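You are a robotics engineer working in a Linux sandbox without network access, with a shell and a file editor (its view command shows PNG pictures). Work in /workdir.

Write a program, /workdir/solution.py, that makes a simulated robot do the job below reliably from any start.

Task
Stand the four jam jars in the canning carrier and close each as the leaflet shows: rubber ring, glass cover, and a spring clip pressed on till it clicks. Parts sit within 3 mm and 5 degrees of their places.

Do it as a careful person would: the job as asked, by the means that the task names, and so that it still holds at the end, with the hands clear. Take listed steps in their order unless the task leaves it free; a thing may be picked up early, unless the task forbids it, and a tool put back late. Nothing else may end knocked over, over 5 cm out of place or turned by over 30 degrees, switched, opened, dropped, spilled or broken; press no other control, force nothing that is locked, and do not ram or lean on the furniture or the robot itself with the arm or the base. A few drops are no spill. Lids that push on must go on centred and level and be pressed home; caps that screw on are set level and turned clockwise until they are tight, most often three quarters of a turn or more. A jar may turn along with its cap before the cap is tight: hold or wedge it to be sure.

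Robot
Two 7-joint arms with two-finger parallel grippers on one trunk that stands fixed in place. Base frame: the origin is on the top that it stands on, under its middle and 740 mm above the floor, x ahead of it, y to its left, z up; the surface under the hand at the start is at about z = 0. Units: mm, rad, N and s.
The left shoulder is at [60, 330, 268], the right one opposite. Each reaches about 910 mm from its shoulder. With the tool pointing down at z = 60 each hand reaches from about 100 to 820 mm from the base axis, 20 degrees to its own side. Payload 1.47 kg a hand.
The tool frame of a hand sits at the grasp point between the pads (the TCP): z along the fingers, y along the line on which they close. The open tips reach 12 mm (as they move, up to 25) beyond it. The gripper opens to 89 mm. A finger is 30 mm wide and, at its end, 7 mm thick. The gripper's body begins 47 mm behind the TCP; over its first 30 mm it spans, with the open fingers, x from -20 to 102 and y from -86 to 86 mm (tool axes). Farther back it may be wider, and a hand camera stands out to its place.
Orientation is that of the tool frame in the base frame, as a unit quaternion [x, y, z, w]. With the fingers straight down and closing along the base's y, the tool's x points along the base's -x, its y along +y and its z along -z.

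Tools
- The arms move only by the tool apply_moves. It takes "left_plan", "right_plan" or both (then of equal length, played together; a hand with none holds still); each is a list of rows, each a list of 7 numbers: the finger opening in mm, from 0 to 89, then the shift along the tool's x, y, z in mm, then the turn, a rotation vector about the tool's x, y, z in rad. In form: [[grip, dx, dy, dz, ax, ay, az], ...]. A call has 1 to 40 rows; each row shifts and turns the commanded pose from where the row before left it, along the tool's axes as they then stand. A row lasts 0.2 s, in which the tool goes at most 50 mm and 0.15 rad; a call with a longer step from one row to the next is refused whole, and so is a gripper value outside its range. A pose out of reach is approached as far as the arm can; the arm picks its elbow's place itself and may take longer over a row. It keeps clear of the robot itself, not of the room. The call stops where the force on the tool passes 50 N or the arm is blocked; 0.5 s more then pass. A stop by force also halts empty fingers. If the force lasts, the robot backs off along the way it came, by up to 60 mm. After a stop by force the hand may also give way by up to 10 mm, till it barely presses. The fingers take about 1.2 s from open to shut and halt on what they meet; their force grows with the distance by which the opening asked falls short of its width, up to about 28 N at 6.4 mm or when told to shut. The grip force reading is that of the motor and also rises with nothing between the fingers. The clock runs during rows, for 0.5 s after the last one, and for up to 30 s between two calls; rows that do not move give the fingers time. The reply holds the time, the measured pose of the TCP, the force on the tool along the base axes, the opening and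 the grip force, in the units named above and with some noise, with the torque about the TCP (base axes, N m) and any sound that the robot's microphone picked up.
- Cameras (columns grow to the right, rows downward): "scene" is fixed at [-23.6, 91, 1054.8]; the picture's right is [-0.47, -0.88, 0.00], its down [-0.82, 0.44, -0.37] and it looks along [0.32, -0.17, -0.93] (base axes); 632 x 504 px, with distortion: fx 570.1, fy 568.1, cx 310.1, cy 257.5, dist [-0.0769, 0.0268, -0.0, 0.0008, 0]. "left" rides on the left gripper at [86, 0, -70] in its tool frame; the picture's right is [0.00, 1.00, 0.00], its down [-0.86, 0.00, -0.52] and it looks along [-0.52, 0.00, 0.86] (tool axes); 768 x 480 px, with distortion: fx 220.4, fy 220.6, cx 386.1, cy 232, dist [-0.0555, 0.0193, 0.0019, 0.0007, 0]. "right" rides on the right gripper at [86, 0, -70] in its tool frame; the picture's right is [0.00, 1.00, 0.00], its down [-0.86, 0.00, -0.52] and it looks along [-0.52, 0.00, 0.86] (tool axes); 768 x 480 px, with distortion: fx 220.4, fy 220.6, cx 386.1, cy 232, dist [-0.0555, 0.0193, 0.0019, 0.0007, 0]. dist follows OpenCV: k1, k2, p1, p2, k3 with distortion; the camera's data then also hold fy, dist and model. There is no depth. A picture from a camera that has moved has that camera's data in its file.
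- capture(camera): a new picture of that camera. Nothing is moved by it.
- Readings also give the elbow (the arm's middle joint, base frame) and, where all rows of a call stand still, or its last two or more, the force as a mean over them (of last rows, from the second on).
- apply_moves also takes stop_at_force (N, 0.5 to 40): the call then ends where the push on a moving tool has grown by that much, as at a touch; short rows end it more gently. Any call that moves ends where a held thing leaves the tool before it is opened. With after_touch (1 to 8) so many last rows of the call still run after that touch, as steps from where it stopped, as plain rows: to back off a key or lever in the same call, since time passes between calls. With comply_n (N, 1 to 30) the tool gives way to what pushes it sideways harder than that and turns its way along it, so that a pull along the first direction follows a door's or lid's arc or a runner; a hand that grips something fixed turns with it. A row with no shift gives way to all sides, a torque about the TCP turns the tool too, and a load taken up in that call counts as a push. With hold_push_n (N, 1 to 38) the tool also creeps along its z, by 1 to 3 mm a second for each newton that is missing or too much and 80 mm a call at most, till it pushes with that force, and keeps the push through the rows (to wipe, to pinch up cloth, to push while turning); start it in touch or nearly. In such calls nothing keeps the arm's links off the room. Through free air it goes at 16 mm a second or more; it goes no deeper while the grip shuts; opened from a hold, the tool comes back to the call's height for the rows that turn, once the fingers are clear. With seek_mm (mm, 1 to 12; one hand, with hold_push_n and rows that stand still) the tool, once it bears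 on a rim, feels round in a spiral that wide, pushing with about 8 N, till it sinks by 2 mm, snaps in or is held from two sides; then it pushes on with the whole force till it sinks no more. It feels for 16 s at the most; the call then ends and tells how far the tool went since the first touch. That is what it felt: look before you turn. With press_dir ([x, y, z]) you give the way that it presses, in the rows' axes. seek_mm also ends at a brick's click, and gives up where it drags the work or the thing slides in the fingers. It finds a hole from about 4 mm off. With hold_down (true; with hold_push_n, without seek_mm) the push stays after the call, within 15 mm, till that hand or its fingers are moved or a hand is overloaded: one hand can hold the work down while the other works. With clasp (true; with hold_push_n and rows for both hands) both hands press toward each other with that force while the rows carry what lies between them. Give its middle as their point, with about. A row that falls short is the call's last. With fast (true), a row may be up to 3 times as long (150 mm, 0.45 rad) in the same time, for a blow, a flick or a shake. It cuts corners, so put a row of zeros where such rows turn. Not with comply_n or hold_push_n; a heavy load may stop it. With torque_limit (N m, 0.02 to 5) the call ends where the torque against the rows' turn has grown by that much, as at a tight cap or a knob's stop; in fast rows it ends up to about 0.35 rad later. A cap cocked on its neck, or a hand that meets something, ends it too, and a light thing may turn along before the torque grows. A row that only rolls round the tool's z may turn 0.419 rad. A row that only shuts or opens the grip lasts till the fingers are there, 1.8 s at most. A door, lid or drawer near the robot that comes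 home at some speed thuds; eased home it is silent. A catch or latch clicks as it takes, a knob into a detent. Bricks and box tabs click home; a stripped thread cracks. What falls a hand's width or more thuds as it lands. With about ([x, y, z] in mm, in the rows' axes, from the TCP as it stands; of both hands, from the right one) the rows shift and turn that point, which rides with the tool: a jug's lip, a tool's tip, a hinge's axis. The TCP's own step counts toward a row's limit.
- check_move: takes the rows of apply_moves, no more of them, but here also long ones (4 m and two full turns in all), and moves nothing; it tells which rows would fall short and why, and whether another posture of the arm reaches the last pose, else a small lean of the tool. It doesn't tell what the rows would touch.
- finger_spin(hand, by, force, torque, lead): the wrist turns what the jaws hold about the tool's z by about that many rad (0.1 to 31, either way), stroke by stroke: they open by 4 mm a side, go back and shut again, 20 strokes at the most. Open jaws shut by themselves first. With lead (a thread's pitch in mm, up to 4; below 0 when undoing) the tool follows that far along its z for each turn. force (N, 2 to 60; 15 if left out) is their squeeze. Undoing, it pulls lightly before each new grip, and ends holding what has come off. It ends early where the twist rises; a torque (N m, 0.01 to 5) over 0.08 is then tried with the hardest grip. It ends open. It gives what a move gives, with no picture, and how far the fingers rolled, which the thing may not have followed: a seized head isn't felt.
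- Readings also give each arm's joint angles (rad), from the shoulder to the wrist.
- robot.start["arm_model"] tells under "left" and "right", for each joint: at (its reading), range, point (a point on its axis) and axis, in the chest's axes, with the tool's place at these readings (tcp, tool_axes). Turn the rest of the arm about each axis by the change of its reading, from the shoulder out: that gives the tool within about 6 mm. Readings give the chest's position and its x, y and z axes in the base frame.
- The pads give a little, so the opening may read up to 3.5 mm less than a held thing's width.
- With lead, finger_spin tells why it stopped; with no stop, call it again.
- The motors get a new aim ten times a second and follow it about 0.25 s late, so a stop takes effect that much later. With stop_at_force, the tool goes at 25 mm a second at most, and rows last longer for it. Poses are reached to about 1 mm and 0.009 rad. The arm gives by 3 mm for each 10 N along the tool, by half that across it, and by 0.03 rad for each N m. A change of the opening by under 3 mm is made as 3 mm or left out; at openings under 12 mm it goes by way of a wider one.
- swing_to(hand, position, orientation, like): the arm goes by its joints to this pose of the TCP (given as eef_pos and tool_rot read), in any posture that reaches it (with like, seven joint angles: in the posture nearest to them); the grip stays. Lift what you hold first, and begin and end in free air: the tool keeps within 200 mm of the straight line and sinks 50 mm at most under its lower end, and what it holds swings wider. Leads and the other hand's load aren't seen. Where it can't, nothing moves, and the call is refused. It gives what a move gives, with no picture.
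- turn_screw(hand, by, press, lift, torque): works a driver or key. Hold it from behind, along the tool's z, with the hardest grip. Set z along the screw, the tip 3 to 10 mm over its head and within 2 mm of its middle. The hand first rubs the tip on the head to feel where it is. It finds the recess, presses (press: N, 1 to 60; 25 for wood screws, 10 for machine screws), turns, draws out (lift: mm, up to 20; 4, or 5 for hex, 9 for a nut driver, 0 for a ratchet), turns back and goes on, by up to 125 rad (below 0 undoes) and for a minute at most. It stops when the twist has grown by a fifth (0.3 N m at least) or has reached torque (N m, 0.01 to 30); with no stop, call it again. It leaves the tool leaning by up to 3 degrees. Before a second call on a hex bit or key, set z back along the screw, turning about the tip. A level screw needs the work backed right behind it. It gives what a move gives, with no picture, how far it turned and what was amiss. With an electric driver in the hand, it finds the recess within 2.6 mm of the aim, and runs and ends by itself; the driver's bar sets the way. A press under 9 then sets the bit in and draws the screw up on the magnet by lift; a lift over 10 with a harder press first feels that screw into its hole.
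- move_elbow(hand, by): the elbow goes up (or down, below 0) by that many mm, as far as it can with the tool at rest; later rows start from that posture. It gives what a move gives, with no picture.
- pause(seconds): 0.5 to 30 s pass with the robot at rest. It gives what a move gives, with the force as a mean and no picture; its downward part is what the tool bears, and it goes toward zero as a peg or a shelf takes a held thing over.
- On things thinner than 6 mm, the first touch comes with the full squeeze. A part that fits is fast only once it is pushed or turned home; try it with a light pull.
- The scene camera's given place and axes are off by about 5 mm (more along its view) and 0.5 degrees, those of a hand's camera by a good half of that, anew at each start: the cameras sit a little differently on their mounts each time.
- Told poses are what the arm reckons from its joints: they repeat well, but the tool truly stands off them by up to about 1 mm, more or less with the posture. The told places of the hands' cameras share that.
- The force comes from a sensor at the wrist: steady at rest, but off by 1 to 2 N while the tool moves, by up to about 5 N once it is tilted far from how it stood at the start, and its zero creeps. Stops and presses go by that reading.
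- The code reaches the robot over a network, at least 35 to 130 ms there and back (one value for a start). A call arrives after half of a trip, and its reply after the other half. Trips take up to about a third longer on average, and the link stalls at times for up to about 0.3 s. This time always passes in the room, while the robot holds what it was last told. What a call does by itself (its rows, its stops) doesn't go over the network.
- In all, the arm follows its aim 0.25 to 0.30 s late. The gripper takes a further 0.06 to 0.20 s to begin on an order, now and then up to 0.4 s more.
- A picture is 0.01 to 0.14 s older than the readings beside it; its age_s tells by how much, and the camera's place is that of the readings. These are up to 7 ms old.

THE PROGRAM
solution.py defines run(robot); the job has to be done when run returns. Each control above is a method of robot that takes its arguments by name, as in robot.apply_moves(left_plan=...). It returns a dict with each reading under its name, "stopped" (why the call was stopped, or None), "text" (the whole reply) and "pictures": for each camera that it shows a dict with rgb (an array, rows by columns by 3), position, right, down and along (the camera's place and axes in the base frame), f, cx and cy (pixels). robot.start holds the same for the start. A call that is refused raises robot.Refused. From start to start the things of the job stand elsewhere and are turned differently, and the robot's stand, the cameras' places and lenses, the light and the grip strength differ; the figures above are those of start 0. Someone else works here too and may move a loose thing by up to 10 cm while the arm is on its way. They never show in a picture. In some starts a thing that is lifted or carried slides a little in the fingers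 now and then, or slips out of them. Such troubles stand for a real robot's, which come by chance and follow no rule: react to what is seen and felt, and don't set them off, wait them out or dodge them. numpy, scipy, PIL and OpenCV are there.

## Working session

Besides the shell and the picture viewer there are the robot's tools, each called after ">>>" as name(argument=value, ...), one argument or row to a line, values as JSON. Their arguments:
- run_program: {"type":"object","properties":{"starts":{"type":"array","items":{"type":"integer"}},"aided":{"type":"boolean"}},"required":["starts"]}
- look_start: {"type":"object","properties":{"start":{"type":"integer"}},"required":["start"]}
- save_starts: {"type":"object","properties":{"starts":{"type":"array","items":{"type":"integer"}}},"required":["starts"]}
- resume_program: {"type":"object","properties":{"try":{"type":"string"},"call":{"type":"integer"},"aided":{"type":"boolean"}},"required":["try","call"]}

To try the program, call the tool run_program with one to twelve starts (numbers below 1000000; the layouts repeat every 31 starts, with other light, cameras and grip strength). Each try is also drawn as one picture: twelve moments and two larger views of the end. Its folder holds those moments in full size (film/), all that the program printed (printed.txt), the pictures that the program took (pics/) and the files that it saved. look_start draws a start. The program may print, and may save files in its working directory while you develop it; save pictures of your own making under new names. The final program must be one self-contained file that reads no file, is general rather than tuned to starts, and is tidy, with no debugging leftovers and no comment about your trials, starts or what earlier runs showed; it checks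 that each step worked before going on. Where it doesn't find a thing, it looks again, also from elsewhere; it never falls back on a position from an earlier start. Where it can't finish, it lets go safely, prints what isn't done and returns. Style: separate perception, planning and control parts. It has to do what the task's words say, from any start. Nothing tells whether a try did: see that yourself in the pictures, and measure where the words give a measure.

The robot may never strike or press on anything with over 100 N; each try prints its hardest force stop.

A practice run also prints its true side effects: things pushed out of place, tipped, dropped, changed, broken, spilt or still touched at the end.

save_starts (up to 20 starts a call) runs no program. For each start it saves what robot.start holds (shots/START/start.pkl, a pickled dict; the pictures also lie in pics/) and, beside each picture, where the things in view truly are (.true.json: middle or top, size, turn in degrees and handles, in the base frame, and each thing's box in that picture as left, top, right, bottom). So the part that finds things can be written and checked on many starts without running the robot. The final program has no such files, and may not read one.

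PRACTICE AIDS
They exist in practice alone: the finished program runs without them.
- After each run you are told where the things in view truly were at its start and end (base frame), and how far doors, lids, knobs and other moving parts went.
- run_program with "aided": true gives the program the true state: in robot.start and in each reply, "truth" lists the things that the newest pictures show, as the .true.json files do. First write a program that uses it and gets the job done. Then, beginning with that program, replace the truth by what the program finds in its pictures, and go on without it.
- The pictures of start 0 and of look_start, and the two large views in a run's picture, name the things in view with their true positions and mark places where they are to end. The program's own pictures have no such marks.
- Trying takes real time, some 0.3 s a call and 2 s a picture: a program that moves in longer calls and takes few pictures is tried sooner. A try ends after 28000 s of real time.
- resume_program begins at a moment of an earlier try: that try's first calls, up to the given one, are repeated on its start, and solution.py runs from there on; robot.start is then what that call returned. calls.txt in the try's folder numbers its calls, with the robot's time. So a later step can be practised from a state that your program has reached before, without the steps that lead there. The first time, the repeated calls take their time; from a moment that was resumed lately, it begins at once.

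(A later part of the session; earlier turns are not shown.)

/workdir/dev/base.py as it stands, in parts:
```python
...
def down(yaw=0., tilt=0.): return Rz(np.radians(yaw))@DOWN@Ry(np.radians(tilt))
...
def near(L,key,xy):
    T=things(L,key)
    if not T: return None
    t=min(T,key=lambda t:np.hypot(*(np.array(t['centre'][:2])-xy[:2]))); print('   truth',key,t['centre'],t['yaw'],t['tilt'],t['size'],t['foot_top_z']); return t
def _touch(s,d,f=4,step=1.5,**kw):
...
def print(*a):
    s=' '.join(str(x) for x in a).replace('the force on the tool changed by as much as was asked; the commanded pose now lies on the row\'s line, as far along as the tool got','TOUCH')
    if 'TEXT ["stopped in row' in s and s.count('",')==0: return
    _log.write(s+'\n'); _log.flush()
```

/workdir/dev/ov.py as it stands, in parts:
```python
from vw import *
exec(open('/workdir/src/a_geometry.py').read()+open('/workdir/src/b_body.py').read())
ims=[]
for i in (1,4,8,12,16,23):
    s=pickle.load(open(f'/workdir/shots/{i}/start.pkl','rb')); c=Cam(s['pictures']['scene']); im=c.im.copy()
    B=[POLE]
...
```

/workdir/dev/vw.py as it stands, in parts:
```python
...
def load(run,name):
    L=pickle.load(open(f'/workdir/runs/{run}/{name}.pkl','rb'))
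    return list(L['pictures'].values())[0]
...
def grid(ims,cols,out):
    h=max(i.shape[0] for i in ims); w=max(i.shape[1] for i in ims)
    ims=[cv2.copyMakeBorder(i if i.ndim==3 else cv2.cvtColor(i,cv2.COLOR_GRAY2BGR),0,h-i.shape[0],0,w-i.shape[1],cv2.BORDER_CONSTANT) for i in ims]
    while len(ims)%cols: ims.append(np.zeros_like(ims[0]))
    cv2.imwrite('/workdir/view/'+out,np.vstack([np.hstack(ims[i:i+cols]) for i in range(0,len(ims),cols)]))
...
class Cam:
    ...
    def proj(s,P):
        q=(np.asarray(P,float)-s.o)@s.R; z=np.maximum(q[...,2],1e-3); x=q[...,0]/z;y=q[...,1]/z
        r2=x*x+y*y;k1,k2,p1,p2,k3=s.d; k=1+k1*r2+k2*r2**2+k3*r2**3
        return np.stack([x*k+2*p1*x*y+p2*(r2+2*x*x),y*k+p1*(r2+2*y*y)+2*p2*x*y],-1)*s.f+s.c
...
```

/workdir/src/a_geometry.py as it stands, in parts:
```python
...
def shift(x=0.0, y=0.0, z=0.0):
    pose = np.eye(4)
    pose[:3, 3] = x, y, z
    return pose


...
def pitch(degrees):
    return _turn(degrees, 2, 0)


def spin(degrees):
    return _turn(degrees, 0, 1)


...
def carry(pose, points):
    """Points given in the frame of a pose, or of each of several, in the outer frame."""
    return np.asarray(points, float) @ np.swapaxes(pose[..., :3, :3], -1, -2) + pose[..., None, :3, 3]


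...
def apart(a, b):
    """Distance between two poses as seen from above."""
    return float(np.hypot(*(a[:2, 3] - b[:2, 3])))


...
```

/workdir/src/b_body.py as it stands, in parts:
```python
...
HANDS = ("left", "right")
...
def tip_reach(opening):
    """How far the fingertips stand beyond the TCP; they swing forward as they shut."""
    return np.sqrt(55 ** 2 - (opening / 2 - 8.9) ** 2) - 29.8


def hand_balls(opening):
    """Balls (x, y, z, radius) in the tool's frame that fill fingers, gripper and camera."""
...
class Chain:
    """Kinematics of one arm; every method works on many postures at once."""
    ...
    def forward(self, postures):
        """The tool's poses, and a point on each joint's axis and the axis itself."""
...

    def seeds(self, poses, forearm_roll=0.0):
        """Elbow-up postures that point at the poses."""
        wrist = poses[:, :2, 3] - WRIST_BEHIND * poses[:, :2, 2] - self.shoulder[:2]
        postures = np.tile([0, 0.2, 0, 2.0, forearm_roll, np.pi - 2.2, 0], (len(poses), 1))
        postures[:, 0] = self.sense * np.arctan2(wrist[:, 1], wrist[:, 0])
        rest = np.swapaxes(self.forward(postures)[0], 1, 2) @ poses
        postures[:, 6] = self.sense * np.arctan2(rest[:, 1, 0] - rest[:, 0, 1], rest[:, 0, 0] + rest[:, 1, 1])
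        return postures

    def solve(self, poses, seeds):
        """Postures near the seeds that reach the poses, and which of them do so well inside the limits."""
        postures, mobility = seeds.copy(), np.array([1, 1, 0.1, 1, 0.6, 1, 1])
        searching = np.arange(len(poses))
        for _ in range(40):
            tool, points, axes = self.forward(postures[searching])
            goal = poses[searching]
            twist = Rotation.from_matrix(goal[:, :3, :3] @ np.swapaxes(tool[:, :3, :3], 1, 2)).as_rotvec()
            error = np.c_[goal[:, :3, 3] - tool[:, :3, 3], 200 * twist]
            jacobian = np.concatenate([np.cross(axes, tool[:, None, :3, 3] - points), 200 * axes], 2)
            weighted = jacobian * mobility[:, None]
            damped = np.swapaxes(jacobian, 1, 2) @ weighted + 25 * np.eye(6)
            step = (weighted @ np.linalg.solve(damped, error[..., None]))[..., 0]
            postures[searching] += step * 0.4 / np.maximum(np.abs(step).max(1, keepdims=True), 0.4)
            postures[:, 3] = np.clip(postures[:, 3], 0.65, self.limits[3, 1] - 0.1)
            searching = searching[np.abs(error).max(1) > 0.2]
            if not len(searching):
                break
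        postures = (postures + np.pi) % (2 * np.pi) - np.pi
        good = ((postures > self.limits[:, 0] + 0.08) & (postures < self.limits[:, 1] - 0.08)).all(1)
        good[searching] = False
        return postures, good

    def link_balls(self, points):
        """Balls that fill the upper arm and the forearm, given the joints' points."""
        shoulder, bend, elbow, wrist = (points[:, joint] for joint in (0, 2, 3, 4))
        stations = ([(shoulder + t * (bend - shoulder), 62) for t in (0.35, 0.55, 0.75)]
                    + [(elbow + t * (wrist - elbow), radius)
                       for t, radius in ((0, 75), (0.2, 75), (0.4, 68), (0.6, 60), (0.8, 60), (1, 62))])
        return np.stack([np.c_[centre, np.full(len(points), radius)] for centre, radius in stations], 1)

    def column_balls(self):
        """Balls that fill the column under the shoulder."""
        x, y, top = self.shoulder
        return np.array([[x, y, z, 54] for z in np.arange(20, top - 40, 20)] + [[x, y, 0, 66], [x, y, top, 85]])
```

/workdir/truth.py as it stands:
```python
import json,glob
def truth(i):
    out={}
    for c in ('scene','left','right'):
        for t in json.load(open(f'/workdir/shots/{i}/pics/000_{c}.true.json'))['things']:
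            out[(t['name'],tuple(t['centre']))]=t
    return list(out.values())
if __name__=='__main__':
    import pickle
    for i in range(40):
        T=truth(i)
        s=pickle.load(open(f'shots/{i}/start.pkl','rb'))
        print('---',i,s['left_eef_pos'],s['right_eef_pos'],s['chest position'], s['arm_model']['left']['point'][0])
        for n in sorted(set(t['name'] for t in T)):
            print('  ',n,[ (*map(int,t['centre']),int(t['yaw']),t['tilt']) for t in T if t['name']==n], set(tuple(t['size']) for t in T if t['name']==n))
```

View /workdir/view/a.png

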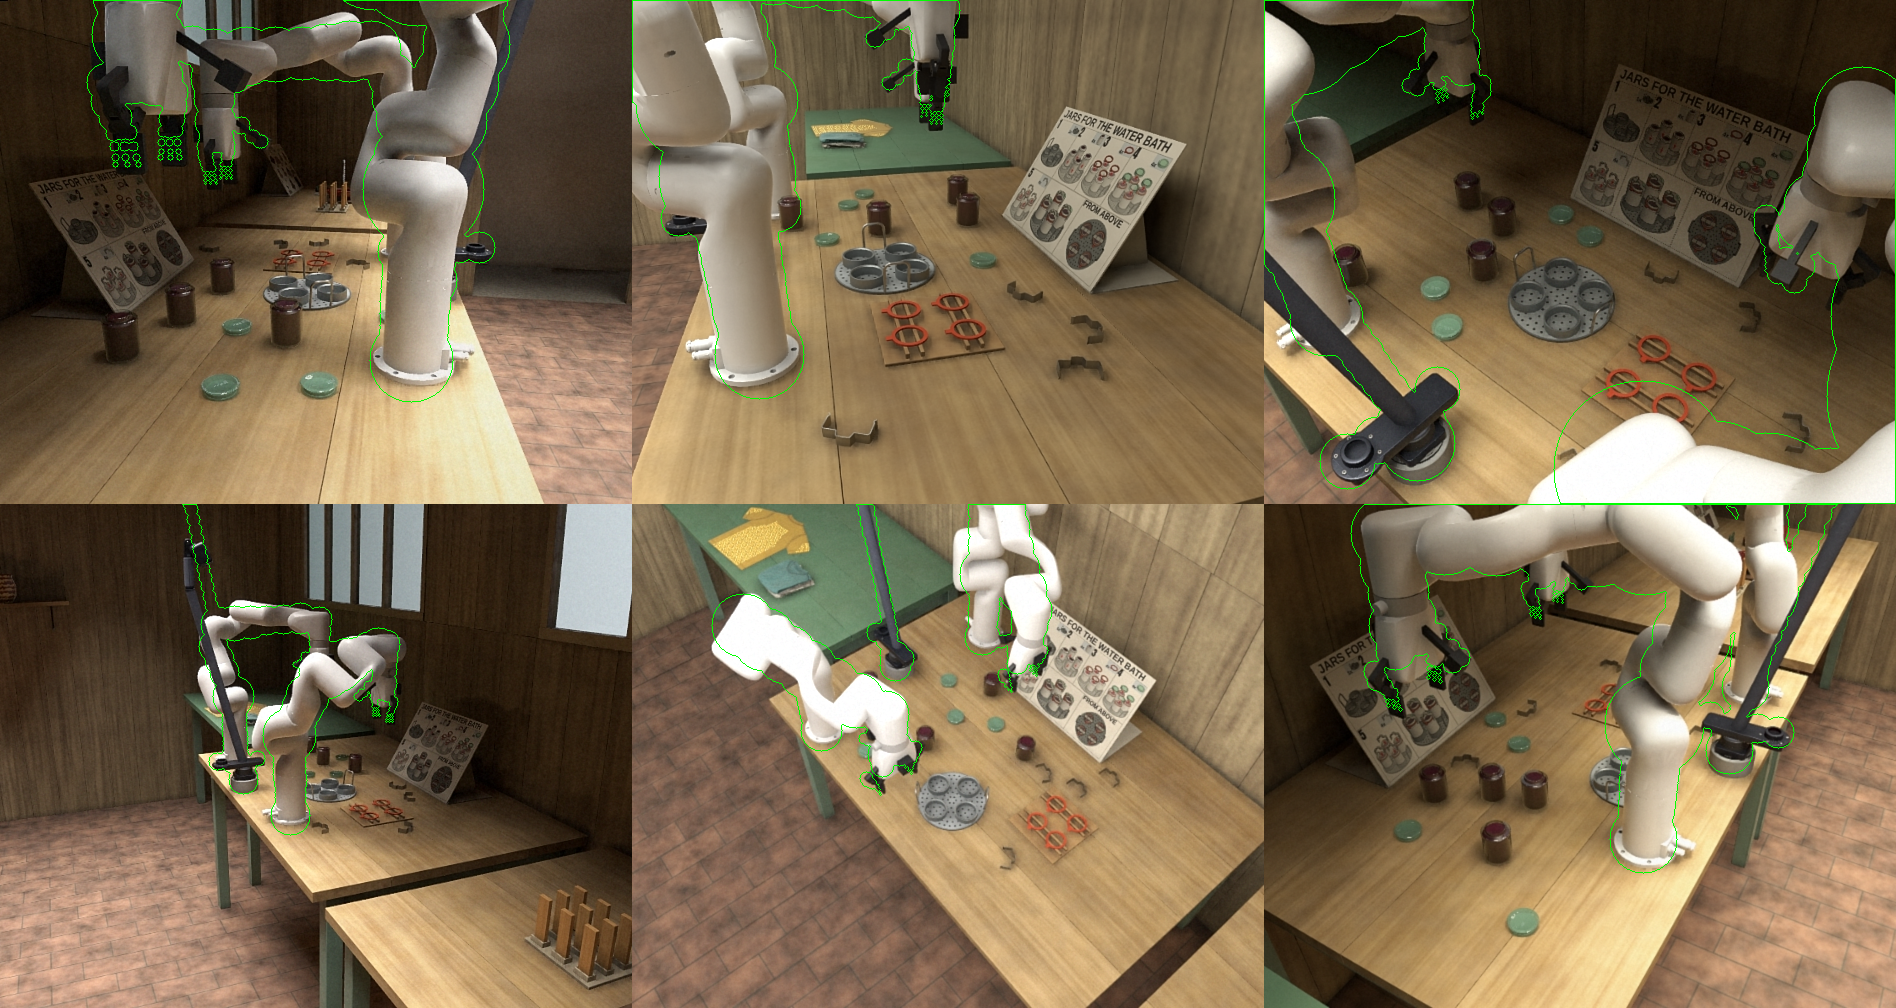

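```bash
cd /workdir/src; cat > c_parts.py <<'E'

# ======================================================================================
# The parts: sizes, and the ways to hold them
# ======================================================================================

@dataclass(eq=False)
class Kind:
    name: str
    posts: list  # upright cylinders (x, y, radius, top) that fill the part
    bulk: list  # balls (x, y, z, radius) that wrap it while it is carried
    turns: tuple  # spins that leave it looking the same
    seat: float  # height of its frame when it is in its place
    hover: float  # how far over it the hand stops to look


@dataclass(eq=False)
class Thing:
    kind: Kind
    pose: np.ndarray
    cost: float = 0.0  # for a place that a part may be put: the effort left from there


@dataclass(eq=False)
class Grip:
    hold: np.ndarray  # the tool in the part's frame
    width: float
    opening: float
    cost: float


POCKETS = [(42, 42), (-42, 42), (-42, -42), (42, -42)]  # the carrier's handles lie on its x axis
POCKET_RIM = 28
ANY_TURN = tuple(range(0, 360, 15))
CARRIER = Kind("carrier", [(0, 0, 98, 5)] + [(x, y, 32, POCKET_RIM) for x, y in POCKETS]
               + [(x, y, 7, 65) for x in (-99, 99) for y in range(-20, 21, 8)], [], (0, 180), 0, 0)
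JAR = Kind("jar", [(0, 0, 27, 68), (0, 0, 20.5, 75)], [(0, 0, 22, 33), (0, 0, 55, 33)], ANY_TURN, 5, 105)
RING = Kind("ring", [(0, 0, 27.3, 3), (-31, 0, 5, 3)], [(0, 0, 5, 28)], (0,), 73, 55)  # tab toward -x
COVER = Kind("cover", [(0, 0, 27.5, 12)], [(0, 0, 12, 30)], ANY_TURN, 76, 60)
CLIP = Kind("clip", [(0, y, 8, 37 if abs(y) < 10 else 28) for y in (-23, -14, -4, 4, 14, 23)],
            [(0, 0, 18, 36)], (0, 180), 63, 75)  # on its legs, which stand at +y and -y
LYING_CLIP = Kind("clip", [(x, y, 5, 14) for x in (-3, -13, -23) for y in (-27, 27)] + [(-24, -16, 6, 14),
                  (-24, 16, 6, 14), (-29, -5, 8, 14), (-29, 5, 8, 14)], [(-14, 0, 14, 36)], (0,), 0, 65)
CLIP_LAID = shift(z=7) @ pitch(-90)  # the clip's frame in that of a lying clip, whose hump points to -x


def make_grip(point, tilt, width, opening, depth=None, floor=None, across=0.0, yaw=0.0, cost=0.0):
    """Pads on both sides of a point, either a given depth past it or down to a given height.

    With a tilt above zero the hand leans away from its camera.
    """
    if depth is None:
        angle = np.radians(tilt)
        depth = (point[2] - floor - FINGER_HALF_WIDTH * abs(np.sin(angle)) - across * np.sin(angle)) / np.cos(angle)
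    hold = shift(*point) @ spin(yaw) @ DOWNWARD @ pitch(tilt) @ shift(-across, 0, depth - tip_reach(width))
    return Grip(hold, width, opening, cost)


def low_grip(point, tilt, width, opening, floor, **more):
    """A grip on a flat part, which a leaning finger meets with its lower corner."""
    return make_grip(point, tilt, width, opening, floor=floor, across=np.clip(-tilt / 3, -9, 9), **more)


TILTS = (0, 15, -15, 30, -30, 45)
GRIPS = {
    JAR: [make_grip((0, 0, 66), tilt, 54, 78, depth=24, cost=abs(tilt) / 8) for tilt in TILTS],
    RING: [make_grip((-31.5, 0, 1.5), tilt, 10, 20, floor=floor, across=12, cost=cost)
           for tilt, floor, cost in ((0, -3, 0), (-8, -3.5, 1), (10, -7.5, 3))],
    COVER: [low_grip((0, 0, 10), tilt, 55, 72, 2.5, cost=abs(tilt) / 6) for tilt in TILTS],
    CLIP: [make_grip((0, 0, 32), 0, 21.6, 32, floor=27.3)],
    LYING_CLIP: sorted([low_grip((-15, 0, 10), tilt, 61, 76, 2, yaw=yaw, cost=abs(tilt) / 10)
                        for tilt in TILTS for yaw in (0, 180)]
                       + [low_grip((-31.7, 0, 10), tilt, 10.5, 26, 2, yaw=yaw, cost=2 + abs(tilt) / 10)
                          for tilt in TILTS for yaw in (90, 270)], key=lambda grip: grip.cost),
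}
# Taken by its legs with the hand leaning over its hump, a lying clip can be turned on to its feet.
RAISING_GRIPS = [make_grip((-21, 0, 1.5), tilt, 61, 76, depth=0, across=-FINGER_HALF_WIDTH, cost=cost)
                 for tilt, cost in ((55, 0), (62, 1))]

E
cat > e_planning.py <<'E'

# ======================================================================================
# Planning
# ======================================================================================

TRANSIT_MARGIN = 15


class World:
    """What is known to stand on the bench, and how far a ball is from it."""

    def __init__(self):
        self.room = None
        self.carrier = None
        self.loose = []
        self.stacks = [[] for _ in POCKETS]

    def things(self):
        return [self.carrier] * (self.carrier is not None) + self.loose + sum(self.stacks, [])

    def posts(self, without=()):
        posts = [np.zeros((0, 4))]
        for thing in self.things():
            if thing not in without:
                own = np.array(thing.kind.posts, float)
                placed = carry(thing.pose, own[:, [0, 1, 3]])
                posts.append(np.c_[placed[:, :2], own[:, 2], placed[:, 2]])
        return np.vstack(posts)

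    def gaps(self, balls, without=()):
        """For each set of balls, its least distance from the things and the room."""
        gaps = np.full(balls.shape[:2], np.inf) if self.room is None else self.room.gaps(balls) - 10
        low = balls[..., 2] - balls[..., 3] < 150
        posts, near = self.posts(without), balls[low]
        if len(posts) and len(near):
            beside = np.hypot(near[:, :1] - posts[:, 0], near[:, 1:2] - posts[:, 1]) - posts[:, 2]
            above = near[:, 2:3] - posts[:, 3]
            distance = np.where((beside > 0) & (above > 0), np.hypot(beside, above), np.maximum(beside, above))
            gaps[low] = np.minimum(gaps[low], distance.min(1) - near[:, 3])
        return gaps.min(1)


def ball_gaps(balls, others):
    """For each set of balls, its least distance from the other balls."""
    squares = ((balls[..., :3] ** 2).sum(-1)[..., None] + (others[:, :3] ** 2).sum(-1)
               - 2 * balls[..., :3] @ others[:, :3].T)
    return (np.sqrt(np.maximum(squares, 0)) - balls[..., 3:] - others[:, 3]).min((1, 2))


def placed_balls(poses, balls):
    balls = np.asarray(balls, float)
    centres = carry(poses, balls[:, :3])
    return np.concatenate([centres, np.broadcast_to(balls[:, 3:], centres.shape[:-1] + (1,))], -1)


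def loaded_hand(opening, kind=None, hold=None):
    """The balls of a hand together with those of the part that it holds."""
    if kind is None:
        return hand_balls(opening)
    return np.vstack([hand_balls(opening), placed_balls(inv(hold), kind.bulk)])


@dataclass
class Visit:
    """The hand stops over a thing or a place and goes straight down to it."""
    target: Thing
    pose: np.ndarray  # the part's pose, turned as the hand needs it
    hover: np.ndarray
    posture: np.ndarray
    cost: float


@dataclass
class Move:
    hand: str
    grip: Grip
    pick: Visit
    place: Visit

    @property
    def cost(self):
        return self.grip.cost + self.pick.cost + self.place.cost


def cheapest(options):
    return min((option for option in options if option is not None), key=lambda option: option.cost, default=None)


class Planner:
    """Chooses hands, grips and ways. One arm works at a time while the other is parked."""

    def __init__(self, start, world):
        self.world = world
        self.chains = {hand: Chain(start, hand) for hand in HANDS}
        self.barred = []
        self.parking, self.robot_balls = {}, {}
        for hand, chain in self.chains.items():
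            pose = shift(chain.shoulder[0] + 290, chain.shoulder[1], 520) @ DOWNWARD
            posture = chain.solve(pose[None], chain.seeds(pose[None]))[0]
            self.parking[hand] = pose, posture[0]
            self.robot_balls[hand] = np.vstack([chain.link_balls(chain.forward(posture)[1])[0], chain.column_balls(),
                                                placed_balls(pose, hand_balls(60))])

    def gaps(self, hand, postures, balls, without=(), on_bench=False):
        """For each posture, the least distance of arm and hand from anything else."""
        chain, other = self.chains[hand], HANDS[1 - HANDS.index(hand)]
        tool, points, _ = chain.forward(postures)
        own = placed_balls(tool, balls)
        body = np.concatenate([own, chain.link_balls(points)], 1)
        over_bench = own[..., 2] - own[..., 3] + np.where(on_bench & (balls[:, 3] < 10), TRANSIT_MARGIN, 0)
        return np.min([self.world.gaps(body, without), over_bench.min(1),
                       ball_gaps(body, np.vstack([POLE, self.robot_balls[other]])) - 5,
                       ball_gaps(own, chain.column_balls())], 0)

    def postures(self, hand, poses):
        """The arm's postures for the poses; the forearm is rolled only where it has to be."""
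        chain = self.chains[hand]
        postures, good = chain.solve(poses, chain.seeds(poses))
        close = np.hypot(*(poses[:, :2, 3] - chain.shoulder[:2]).T) < 300
        for forearm_roll in (1.5, -1.5):
            again = close & ~good
            if again.any():
                postures[again], good[again] = chain.solve(poses[again], chain.seeds(poses[again], forearm_roll))
        return postures, good

    def bar(self, hand, pose):
        """Rules out a pose that the arm has turned down."""
        self.barred.append((hand, pose))

    def effort(self, hand, poses, postures, gaps):
        effort = (np.abs(postures) @ [0, 0, 1.5, 0, 0.5, 0, 0.3] + 4 * np.maximum(0, 1 - postures[:, 3])
                  + 3 * np.maximum(0, np.abs(postures[:, 6]) - 2.6) + np.maximum(0, 25 - gaps) / 8)
        for barred_hand, pose in self.barred:
            same = (np.abs(poses - pose)[:, :3] < [0.1, 0.1, 0.1, 15]).all((1, 2))
            effort[same & (barred_hand == hand)] = np.inf
        return effort

    def viewpoint(self, hand, poses, opening):
        """The easiest of the poses that the hand can go to, and its posture, or None."""
        postures, good = self.postures(hand, poses)
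        gaps = self.gaps(hand, postures, hand_balls(opening))
        effort = np.where(good & (gaps > TRANSIT_MARGIN), self.effort(hand, poses, postures, gaps), np.inf)
        best = effort.argmin()
        return (poses[best], postures[best]) if np.isfinite(effort[best]) else None

    def visits(self, hand, targets, grip, hold, moving=None):
        """For each target, the best way for this hand to get there with this grip, or None."""
        visits = [None] * len(targets)
        for index, target in enumerate(targets):
            kind, chain = target.kind, self.chains[hand]
            poses = np.array([target.pose @ spin(turn) for turn in kind.turns])
            contacts = poses @ hold
            hovers = shift(z=kind.hover) @ contacts
            wrists = contacts[:, :3, 3] - WRIST_BEHIND * contacts[:, :3, 2]
            if np.linalg.norm(wrists - chain.shoulder, axis=1).min() > 730:
                continue
            low, good = self.postures(hand, contacts)
            if not good.any():
                continue
            poses, hovers, low = poses[good], hovers[good], low[good]
            high, good = chain.solve(hovers, low)
            without = [target, moving] + [part for stack in self.world.stacks for part in stack
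                                          if apart(part.pose, target.pose) < 20]
            fingers = np.vstack([hand_balls(grip.opening), hand_balls(grip.width)])
            low_gaps = np.minimum(self.gaps(hand, low, fingers, without, on_bench=True),
                                  self.gaps(hand, (low + high) / 2, fingers, without, on_bench=True))
            high_gaps = self.gaps(hand, high, loaded_hand(grip.opening, kind, hold), without)
            good &= (low_gaps > -1) & (high_gaps > 3) & (np.abs(high - low).max(1) < 1.2)
            effort = np.where(good, self.effort(hand, hovers, high, low_gaps) + np.maximum(0, 4 - low_gaps), np.inf)
            best = effort.argmin()
            if np.isfinite(effort[best]):
                visits[index] = Visit(target, poses[best], hovers[best], high[best], effort[best] + target.cost)
        return visits
E
cat > /workdir/dev/spd.py <<'E'
import pickle,time
exec(''.join(open(f'/workdir/src/{n}.py').read() for n in ('a_geometry','b_body','c_parts','e_planning')))
s=pickle.load(open('/workdir/shots/0/start.pkl','rb'))
w=World(); p=Planner(s,w); print(p.parking)
for n in (1,24,500):
    T=np.array([shift(300,100,64)@spin(a)@DOWNWARD for a in np.linspace(0,350,n)])
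    t=time.time(); q,g=p.postures('left',T); t1=time.time(); gp=p.gaps('left',q,hand_balls(70)); print(n,t1-t,time.time()-t1,g.sum(),gp.min())
np.set_printoptions(precision=2,suppress=True)
for r in (120,150,180,210,240,700,715,725):
    T=np.array([shift(60+r,330,64)@spin(a)@DOWNWARD for a in (0,90)]); q,g=p.postures('left',T); print(r,g,q[0],p.gaps('left',q,hand_balls(70)))
for k,gs in GRIPS.items():
    for g in gs[:6]: print(k.name,g.hold[:3,3],g.cost)
print(RAISING_GRIPS[0].hold, inv(CLIP_LAID)@RAISING_GRIPS[0].hold)
E
python3 /workdir/dev/spd.py
```

```text
{'left': (array([[ 1.0000000e+00,  0.0000000e+00,  0.0000000e+00,  3.5000000e+02],
       [ 0.0000000e+00, -1.0000000e+00, -1.2246468e-16,  3.3000000e+02],
       [ 0.0000000e+00,  1.2246468e-16, -1.0000000e+00,  5.2000000e+02],
       [ 0.0000000e+00,  0.0000000e+00,  0.0000000e+00,  1.0000000e+00]]), array([ 5.05730412e-05, -4.08046000e-01,  7.21315817e-06,  1.56366470e+00,
       -7.40645522e-05,  1.98599828e+00, -4.16769580e-05])), 'right': (array([[ 1.0000000e+00,  0.0000000e+00,  0.0000000e+00,  3.5000000e+02],
       [ 0.0000000e+00, -1.0000000e+00, -1.2246468e-16, -3.3000000e+02],
       [ 0.0000000e+00,  1.2246468e-16, -1.0000000e+00,  5.2000000e+02],
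       [ 0.0000000e+00,  0.0000000e+00,  0.0000000e+00,  1.0000000e+00]]), array([-2.51385162e-04, -4.08369359e-01, -3.78014997e-05,  1.56408329e+00,
        5.91245429e-05,  1.98576956e+00, -3.74325263e-04]))}
1 0.0012161731719970703 0.0005106925964355469 1 45.387248543937936
24 0.0016903877258300781 0.004585981369018555 23 45.387247521381454
500 0.0077588558197021484 0.06612110137939453 473 45.38724751994897
120 [False False] [ 3.14  0.35  0.01  3.06 -3.14  1.25 -0.  ] [-77.55 -70.53]
150 [False False] [-0.01 -1.94 -0.17  3.06 -0.16  1.65  0.04] [ -0.55 -32.85]
180 [False False] [ 0.05 -1.02 -0.12  3.06 -0.13  0.91  0.07] [84.51 77.74]
210 [False False] [ 0.06 -0.68 -0.1   3.06 -0.1   0.69  0.06] [74.85 72.79]
240 [ True  True] [ 0.   -0.49 -0.    3.04 -0.    0.6  -0.  ] [45.39 45.39]
700 [ True  True] [ 0.    1.03  0.    0.94 -0.    1.17 -0.  ] [45.39 45.39]
715 [ True  True] [ 0.    1.15  0.    0.72 -0.    1.27 -0.  ] [45.39 45.39]
725 [False False] [ 0.    1.25 -0.    0.65  0.    1.36 -0.  ] [-2.91 -6.1 ]
jar [ 0.   -0.   64.14] 0.0
jar [ 0.48 -0.   64.2 ] 1.875
jar [-0.48 -0.   64.2 ] 1.875
jar [ 0.93 -0.   64.39] 3.75
jar [-0.93 -0.   64.39] 3.75
jar [ 1.32 -0.   64.68] 5.625
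ring [-43.5    0.    22.06] 0
ring [-40.54   0.    23.41] 1
ring [-46.91   0.    19.79] 3
cover [ 0.    0.   24.46] 0.0
cover [ 0.46  0.   27.59] 2.5
cover [-0.46  0.   27.59] 2.5
cover [-0.59  0.   29.02] 5.0
cover [ 0.59  0.   29.02] 5.0
cover [-5.91  0.   28.63] 7.5
clip [ 0.    0.   52.47] 0.0
clip [-15.     0.    22.78] 0.0
clip [-15.    -0.    22.78] 0.0
clip [-14.1    0.    25.96] 1.5
clip [-15.9   -0.    25.96] 1.5
clip [-15.9    0.    25.96] 1.5
clip [-14.1   -0.    25.96] 1.5
[[  0.57   0.     0.82 -29.42]
 [  0.    -1.    -0.     0.  ]
 [  0.82   0.    -0.57  25.71]
 [  0.     0.     0.     1.  ]] [[ 0.82  0.   -0.57 18.71]
 [ 0.   -1.   -0.    0.  ]
 [-0.57  0.   -0.82 29.42]
 [ 0.    0.    0.    1.  ]]
```

```bash
cd /workdir/src; python3 - <<'E'
s=open('b_body.py').read()
s=s.replace("def seeds(self, poses, forearm_roll=0.0):","def seeds(self, poses):").replace("[0, 0.2, 0, 2.0, forearm_roll, np.pi - 2.2, 0]","[0, 0.2, 0, 2.0, 0, np.pi - 2.2, 0]")
s=s.replace('''    def solve(self, poses, seeds):
        """Postures near the seeds that reach the poses, and which of them do so well inside the limits."""
        postures, mobility = seeds.copy(), np.array([1, 1, 0.1, 1, 0.6, 1, 1])
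''','''    def solve(self, poses, seeds=None):
        """Postures near the seeds that reach the poses, and which of them do so well inside the limits."""
        postures = self.seeds(poses) if seeds is None else seeds.copy()
        mobility = np.array([1, 1, 0.1, 1, 0.6, 1, 1])
''')
s=s.replace("self.limits[3, 1] - 0.1)","self.limits[3, 1] - 0.07)").replace("self.limits[:, 0] + 0.08) & (postures < self.limits[:, 1] - 0.08)","self.limits[:, 0] + 0.06) & (postures < self.limits[:, 1] - 0.06)")
open('b_body.py','w').write(s)
s=open('e_planning.py').read()
a=s.index("    def postures(self, hand, poses):"); b=s.index("    def bar(self")
s=s[:a]+s[b:]
s=s.replace("chain.solve(pose[None], chain.seeds(pose[None]))[0]","chain.solve(pose[None])[0]").replace("self.postures(hand, poses)","self.chains[hand].solve(poses)").replace("self.postures(hand, contacts)","chain.solve(contacts)")
s+='''
    def moves(self, things, places, raising=False):
        """For each thing, the best move that takes it to one of the places, or None."""
        best = [None] * len(things)
        if not things or not places:
            return best
        for grip in RAISING_GRIPS if raising else GRIPS[things[0].kind]:
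            hold = inv(CLIP_LAID) @ grip.hold if raising else grip.hold
            for hand in HANDS:
                wanted = [index for index, move in enumerate(best) if move is None or move.cost > grip.cost + 1.5]
                picks = self.visits(hand, [things[index] for index in wanted], grip, grip.hold)
                if not any(picks):
                    continue
                place = cheapest(self.visits(hand, places, grip, hold))
                for index, pick in zip(wanted, picks):
                    if pick and place:
                        best[index] = cheapest([best[index], Move(hand, grip, pick, place)])
        return best

    def free_spots(self, count=12):
        """Bare places on the bench, spread over the part that the arms reach best."""
        spots = np.array([(x, y) for x in range(160, 680, 15) for y in range(-660, 661, 15)], float)
        balls = np.c_[spots, np.zeros((len(spots), 2))][:, None]
        room = np.minimum(self.world.gaps(balls), self.world.room.bare_around(spots) + 10)
        reach = [np.abs(np.hypot(*(spots - chain.shoulder[:2]).T) - 450) for chain in self.chains.values()]
        merit = np.where(room > 55, np.minimum(room, 100) - 0.25 * np.min(reach, 0) - 0.05 * np.max(reach, 0), -np.inf)
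        chosen = []
        while len(chosen) < count and np.isfinite(merit.max()):
            chosen.append(spots[merit.argmax()])
            merit[np.hypot(*(spots - chosen[-1]).T) < 90] = -np.inf
        return chosen

    def stopovers(self, kind, places, raising=False):
        """Places on the bench from which a part could be taken on to one of the given places."""
        turns = (0,) if kind.turns == ANY_TURN else range(0, 360 // len(kind.turns), 30)
        stops = [Thing(kind, shift(*spot) @ spin(turn)) for spot in self.free_spots() for turn in turns]
        onward = self.moves(stops, places, raising)
        return [replace(stop, cost=move.cost) for stop, move in zip(stops, onward) if move]

    def next_move(self, things, places):
        """The next move that brings one of the things to one of the places, or nearer to it."""
        kind = places[0].kind
        ready = [thing for thing in things if thing.kind is kind]
        lying = [thing for thing in things if thing.kind is not kind]
        move = cheapest(self.moves(ready, places))
        if move:
            return move
        stops = self.stopovers(kind, places)
        move = cheapest(self.moves(ready, stops)) or cheapest(self.moves(lying, stops, raising=True))
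        if move or not lying:
            return move
        return cheapest(self.moves(lying, self.stopovers(LYING_CLIP, stops, raising=True)))

    def route(self, hand, start, goal, balls, upright=None):
        """Postures from the start to the goal between which the arm can swing freely, or None.

        upright is a direction in the tool's frame that has to stay near the vertical.
        """
        chain = self.chains[hand]
        nodes = np.array([start, goal])
        ends = chain.forward(nodes)[0]
        end_gaps = self.gaps(hand, nodes, balls)
        for posture, pose in zip((start, goal), ends):
            outward = pose[:2, 3] - chain.shoulder[:2]
            inward = outward * (380 / np.linalg.norm(outward) - 1)
            vias = np.array([shift(*(share * inward), rise) @ pose for share in (0, 0.5, 1)
                             for rise in (0, 35, 80, 150, 250) if share or rise])
            postures, good = chain.solve(vias, np.tile(posture, (len(vias), 1)))
            nodes = np.vstack([nodes, postures[good & (self.gaps(hand, postures, balls) > TRANSIT_MARGIN)]])

        def is_free(a, b):
            postures = np.linspace(a, b, int(np.max(np.abs(b - a) / [.04, .04, .05, .05, .06, .06, .15])) + 3)
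            tool = chain.forward(postures)[0]
            from_ends = np.linalg.norm(tool[:, None, :3, 3] - ends[:, :3, 3], axis=2)
            needed = np.minimum(TRANSIT_MARGIN, (end_gaps - 1 + 0.15 * from_ends).min(1))
            level = upright is None or (tool[:, 2, :3] @ upright > 0.93).all()
            return level and (self.gaps(hand, postures, balls) >= needed).all()

        queue, done = [(0.0, [0])], set()
        while queue:
            length, path = heapq.heappop(queue)
            if path[-1] in done or (len(path) > 1 and not is_free(nodes[path[-2]], nodes[path[-1]])):
                continue
            if path[-1] == 1:
                return nodes[path]
            done.add(path[-1])
            for node in set(range(len(nodes))) - done:
                hop = 0.3 + np.linalg.norm((nodes[node] - nodes[path[-1]]) * [1, 1, 1, 1, 0.5, 0.5, 0.3])
                heapq.heappush(queue, (length + hop, path + [node]))
        return None
'''
open('e_planning.py','w').write(s)
E
cat > /workdir/dev/simplan.py <<'E'
import pickle,time,sys
sys.path.insert(0,'/workdir')
from truth import truth
exec(''.join(open(f'/workdir/src/{n}.py').read() for n in ('a_geometry','b_body','c_parts','e_planning')))
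def from_truth(t):
    x,y,z=t['centre']; n=t['name']; a=t['yaw']
    if 'carrier' in n: return Thing(CARRIER,shift(x,y)@spin(a))
    if 'jar' in n: return Thing(JAR,shift(x,y,t['foot_top_z'][0]))
    if 'cover' in n: return Thing(COVER,shift(x,y,t['foot_top_z'][0]))
    if 'sealing' in n: return Thing(RING,shift(x,y,t['foot_top_z'][0])@spin(a+90)@shift(4))
    if 'clip' in n: return Thing(LYING_CLIP,shift(x,y,0)@spin(a+90)@shift(18.5))
class HullRoom:
    def __init__(s,things):
        pts=np.array([t.pose[:2,3] for t in things]+[(60,330),(60,-330),(-200,330),(-200,-330)],np.float32)
        from scipy.spatial import ConvexHull
        s.eq=ConvexHull(pts).equations; s.rings=np.array([t.pose[:2,3] for t in things if t.kind is RING])
    def gaps(s,b): return 200-(b[...,:2]@s.eq[:,:2].T+s.eq[:,2]).max(-1)-b[...,3]
    def bare_around(s,p): return np.minimum(40-(p@s.eq[:,:2].T+s.eq[:,2]).max(-1), np.abs(p[:,None]-s.rings).max(-1).min(1)-42)
def setup(i):
    s=pickle.load(open(f'/workdir/shots/{i}/start.pkl','rb'))
    T=[from_truth(t) for t in truth(i)]; w=World(); w.carrier=[t for t in T if t.kind is CARRIER][0]; w.loose=[t for t in T if t.kind is not CARRIER]; w.room=HullRoom(T)
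    return s,w,Planner(s,w)
if __name__=='__main__':
  for i in map(int,sys.argv[1:]):
    s,w,p=setup(i); t0=time.time(); out=[]
    cur={h:p.parking[h][1] for h in HANDS}
    for lev,kind in enumerate((JAR,RING,COVER,CLIP)):
        if kind is RING:
            sc=[]
            for tab in (90,-90):
                seats=[Thing(kind,w.carrier.pose@shift(*P,kind.seat)@spin(tab)) for P in POCKETS]
                sc.append(sum(min((m.cost if m else 20) for m in p.moves([t for t in w.loose if t.kind is RING],[st])) for st in seats))
            tab=(90,-90)[int(np.argmin(sc))]
        for it in range(14):
            op=[k for k in range(4) if len(w.stacks[k])==lev]
            things=[t for t in w.loose if t.kind.name==kind.name]
            if not things or not op: break
            if kind is RING:
                inner=[k for k in op if POCKETS[k][1]*tab>0]; op=inner or op
            seats=[Thing(kind,w.carrier.pose@shift(*POCKETS[k],kind.seat)@spin({RING:tab,CLIP:90}.get(kind,0) if lev else 0)) for k in op]
            m=p.next_move(things,seats)
            if m is None: out.append(f'{kind.name}:FAIL'+str([t.pose[:2,3].round().tolist() for t in things])); w.loose=[t for t in w.loose if t not in things]; [w.stacks[k].append(Thing(kind,st.pose)) for k,st in zip(op,seats)]; break
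            h=m.hand; o=HANDS[1-HANDS.index(h)]
            r0=p.route(o,cur[o],p.parking[o][1],hand_balls(60)); cur[o]=p.parking[o][1]
            r1=p.route(h,cur[h],m.pick.posture,hand_balls(m.grip.opening)); w.loose.remove(m.pick.target)
            r2=p.route(h,m.pick.posture,m.place.posture,loaded_hand(m.grip.width,m.pick.target.kind,m.grip.hold),m.grip.hold[2,:3] if kind is JAR else None); cur[h]=m.place.posture
            new=Thing(m.place.target.kind,m.place.pose); direct=m.place.target in seats
            (w.stacks[op[seats.index(m.place.target)]] if direct else w.loose).append(new)
            tilt=round(np.degrees(np.arctan2(m.grip.hold[2,0],-m.grip.hold[2,2])))
            out.append(kind.name[:2]+h[0].upper()+(str(tilt) if tilt else '')+('' if direct else '>')+('b' if m.grip.width==10.5 else '')+''.join('!' if r is None else '' if len(r)==2 else "'" for r in (r0,r1,r2)))
    print(i,' '.join(out),round(time.time()-t0),flush=True)
E
cd /workdir/dev; (timeout 550 python3 simplan.py $(seq 0 15) > /tmp/a.txt 2>&1 &  timeout 550 python3 simplan.py $(seq 16 30) > /tmp/b.txt 2>&1; wait); cat /tmp/a.txt /tmp/b.txt
```

```text
0 jaL jaL jaL jaR'' riL-8 riL-8 riL riR coR coR coR coL clR> clL55>' clL' clR> clL55>' clL' clR-30> clR55>'' clL 38
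1 jaL jaL jaR' jaL riR-8 riR-8' riL riL coL' coR' coL' coL-15' clR55>' clL clL>' clL55>'' clL clR> clL55>' clL' 28
2 jaL jaL jaL jaL-15 riL-8 riL-8 riL riL coR coR coL coR clL55> clL clR> clR55>'' clR clR> clL55>' clL 38
3 jaL jaL jaL jaL-15 riR-8 riR-8 riL riL coL coL coL coL-15 clL55>' clL clL55> clL clR55> clR 11
4 jaL jaL jaL jaR-15 riR-8 riR-8' riL' riR coR coR coR coL clR55> clR clR> clL55>' clL clR15> clR55>' clL' 25
5 jaL jaL jaL jaL riR-8' riR-8 riL' riR' coL coL coL' coL clL55>' clL' clR55> clR clL-15>' clL55>'' clL 16
6 jaL' jaL jaL jaR riR-8 riR> riL-8'' riR riR coR coL' coL cover:FAIL[[105.0, 31.0]] clR55> clL clR55> clL clR> clL55>!' clR 24
7 jaL jaL jaL jaL riL-8 riL-8 riL-8 riL coL' coL coL coR15'' clL55>'' clL clR> clL55>' clL clR>' clL55>' clL 33
8 jaL jaL jaL jaL-30 riR-8 riR-8 riL riL coR' coR coL' coR clL55> clL clR> clR55>'' clR clR> clL55>' clL 30
9 jaL jaL jaL jaR riR-8 riR10' riR riR coL' coR' coR coL' clR55>'' clL clR>' clR55>'' clL clR>' clR55>'' clL' 25
10 jaL jaL jaL jaR-15 riL-8 riL-8 riL riR coL coR coR coR-15 clL> clL55>'' clL clR> clL55>' clL clR-30> clL55>' clL 40
11 jaL' jaR jaL' jaR' riR-8 riR-8' riR' riR-8 coL coR' coR cover:FAIL[[113.0, -17.0]] clR55> clR clR>' clR55>'' clR clip:FAIL[[181.0, -312.0]] 21
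12 jaL jaL jaL jaL riR-8' riR-8' riR' ring:FAIL[[283.0, -371.0]] coL coR coR clL55> clL clL55> clL' clR> clL55>' clL 21
13 jaL jaL jaR-15 riL-8 riL riL-8 coL coL coL clL55>' clL clL> clR55>'' clR clR> clR55>'! clR' 33
14 jaR jaL jaL jaL riR-8' riR-8' riR-8 riR coR coR coL coL' clR55> clL clR55> clL clR-30> clR55>'' clL 14
15 jaL jaL jaL jaR-15' riR-8 riR-8 riL riL coL coR coL' coL-15 clL55>' clL clL55>' clL clR>' clR55>'' clL' 23
16 jaL jaL jaR jaL15' riR-8 riR10 ring:FAIL[[795.0, -58.0], [795.0, 25.0]] coR coR coR coL' clL55>' clL clL55> clL clL> clL55>'' clR' 19
17 jaL jaL jaL jaR-15 riL-8' riR-8' riR-8 ring:FAIL[[234.0, -395.0]] coL coL coR coL' clR> clL55>' clL clL> clR55>' clR' clR-30>b' clR55>'' clR 44
18 jaL jaL jaL jaL riR-8' riR-8 riR riL' coL coR coL coL clR> clR55>'' clL' clR> clL55>' clL clR> clL55>' clL 39
19 jaL jaL jaL jaR riR-8' riR-8' riR-8 riR coR coR coR' coL' clR55> clR' clR55> clR' clR-15>' clL55>' clL 15
20 jaR jaL' jaL jaL'' riR-8 riR10' riR riR' coL' coL coR' coR'' clR55> clR clR> clL55>'' clL clR> clL55>'' clL 25
21 jaL jaL jaR jaL riR-8' riR-8 riL' riR' coL coL coL' coR clR55>' clR clR> clR55>'' clR' clR> clL55> clL 28
22 jaL jaL jaL jaL-15 riR riR> riL' riR-8 riR> riL coL coR coL' coR-15 clR55>' clR clR>' clL55>'' clL clR-15> clL55>'' clL' 34
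23 jaL jaL jaL-15 jaL-30 riR-8 riR-8' riL riL coL coL coR coR' clL55> clL clR> clR55>'' clL clL>' clR55>'' clR 31
24 jaL jaL jaL jaL riR-8 riR-8 riL riL coL coR coL coR-15 clL55> clL clL55>' clL clR> clL55> clL 21
25 jaL jaL jaL jaR-15 riL-8 riL-8 riL riR coL coR coL coL clR55>' clR clR> clL55>' clL' clR-15> clL55>' clL 25
26 jaL jaL jaL jaL-30 riR-8 riR-8 riL riL coL coL coL coL-15'' clR55> clL clR> clL55> clL clL> clL55> clL 28
27 jaL jaL jaL jaL riR-8' riR-8' riL riL coL coR coL coR-15 clR55> clL clR> clL55>' clL clR> clL55>' clL' 29
28 jaL jaL jaL jaL riL-8 riL-8 riL riL coR' coR coL coL clL>' clL55>' clL clR-30>b' clL55>' clL clip:FAIL[[111.0, -60.0]] 30
29 jaL jaL jaL jaL riR-8 riR-8 riL riR' coL coL coL coR clL55> clL clR> clR55>'' clL clR> clR55>'' clL 31
30 jaR jaL jaR jaL-30!! riL-8 ring:FAIL[[190.0, -261.0], [184.0, -345.0], [274.0, -255.0]] coR coL clR55>'' clR clR55>' clR 14
```

```bash
cd /workdir/dev; cat > ov2.py <<'E'
from vw import *
ims=[]
for i in (8,0,23,12,5,3):
    s=pickle.load(open(f'/workdir/shots/{i}/start.pkl','rb')); c=Cam(s['pictures']['scene']); u=c.proj([0,0,70]); d=np.linalg.norm(c.o-[0,0,70]); f=2.2*d/570
    M=np.array([[f,0,300-f*u[0]],[0,f,250-f*u[1]]]); im=cv2.warpAffine(c.im,M,(600,500),flags=cv2.INTER_CUBIC); im=(255*(im/255.)**0.6).astype(np.uint8)
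    def line(P,col): q=c.proj(P)@M[:,:2].T+M[:,2]; cv2.polylines(im,[q.round().astype(np.int32)],True,col,1)
    a=np.linspace(0,6.283,40)
    for z in (0,40): line(np.c_[42*np.cos(a),42*np.sin(a),a*0+z],(0,255,0))
    for z in (88,102): line([[70,22,z],[70,-22,z],[-110,-22,z],[-110,22,z]],(0,255,255))
    line([[0,0,100],[-51,0,400]],(255,0,255))
    ims.append(im)
grid(ims,3,'a.png')
E
python3 ov2.py
```

```text
(no output)
```

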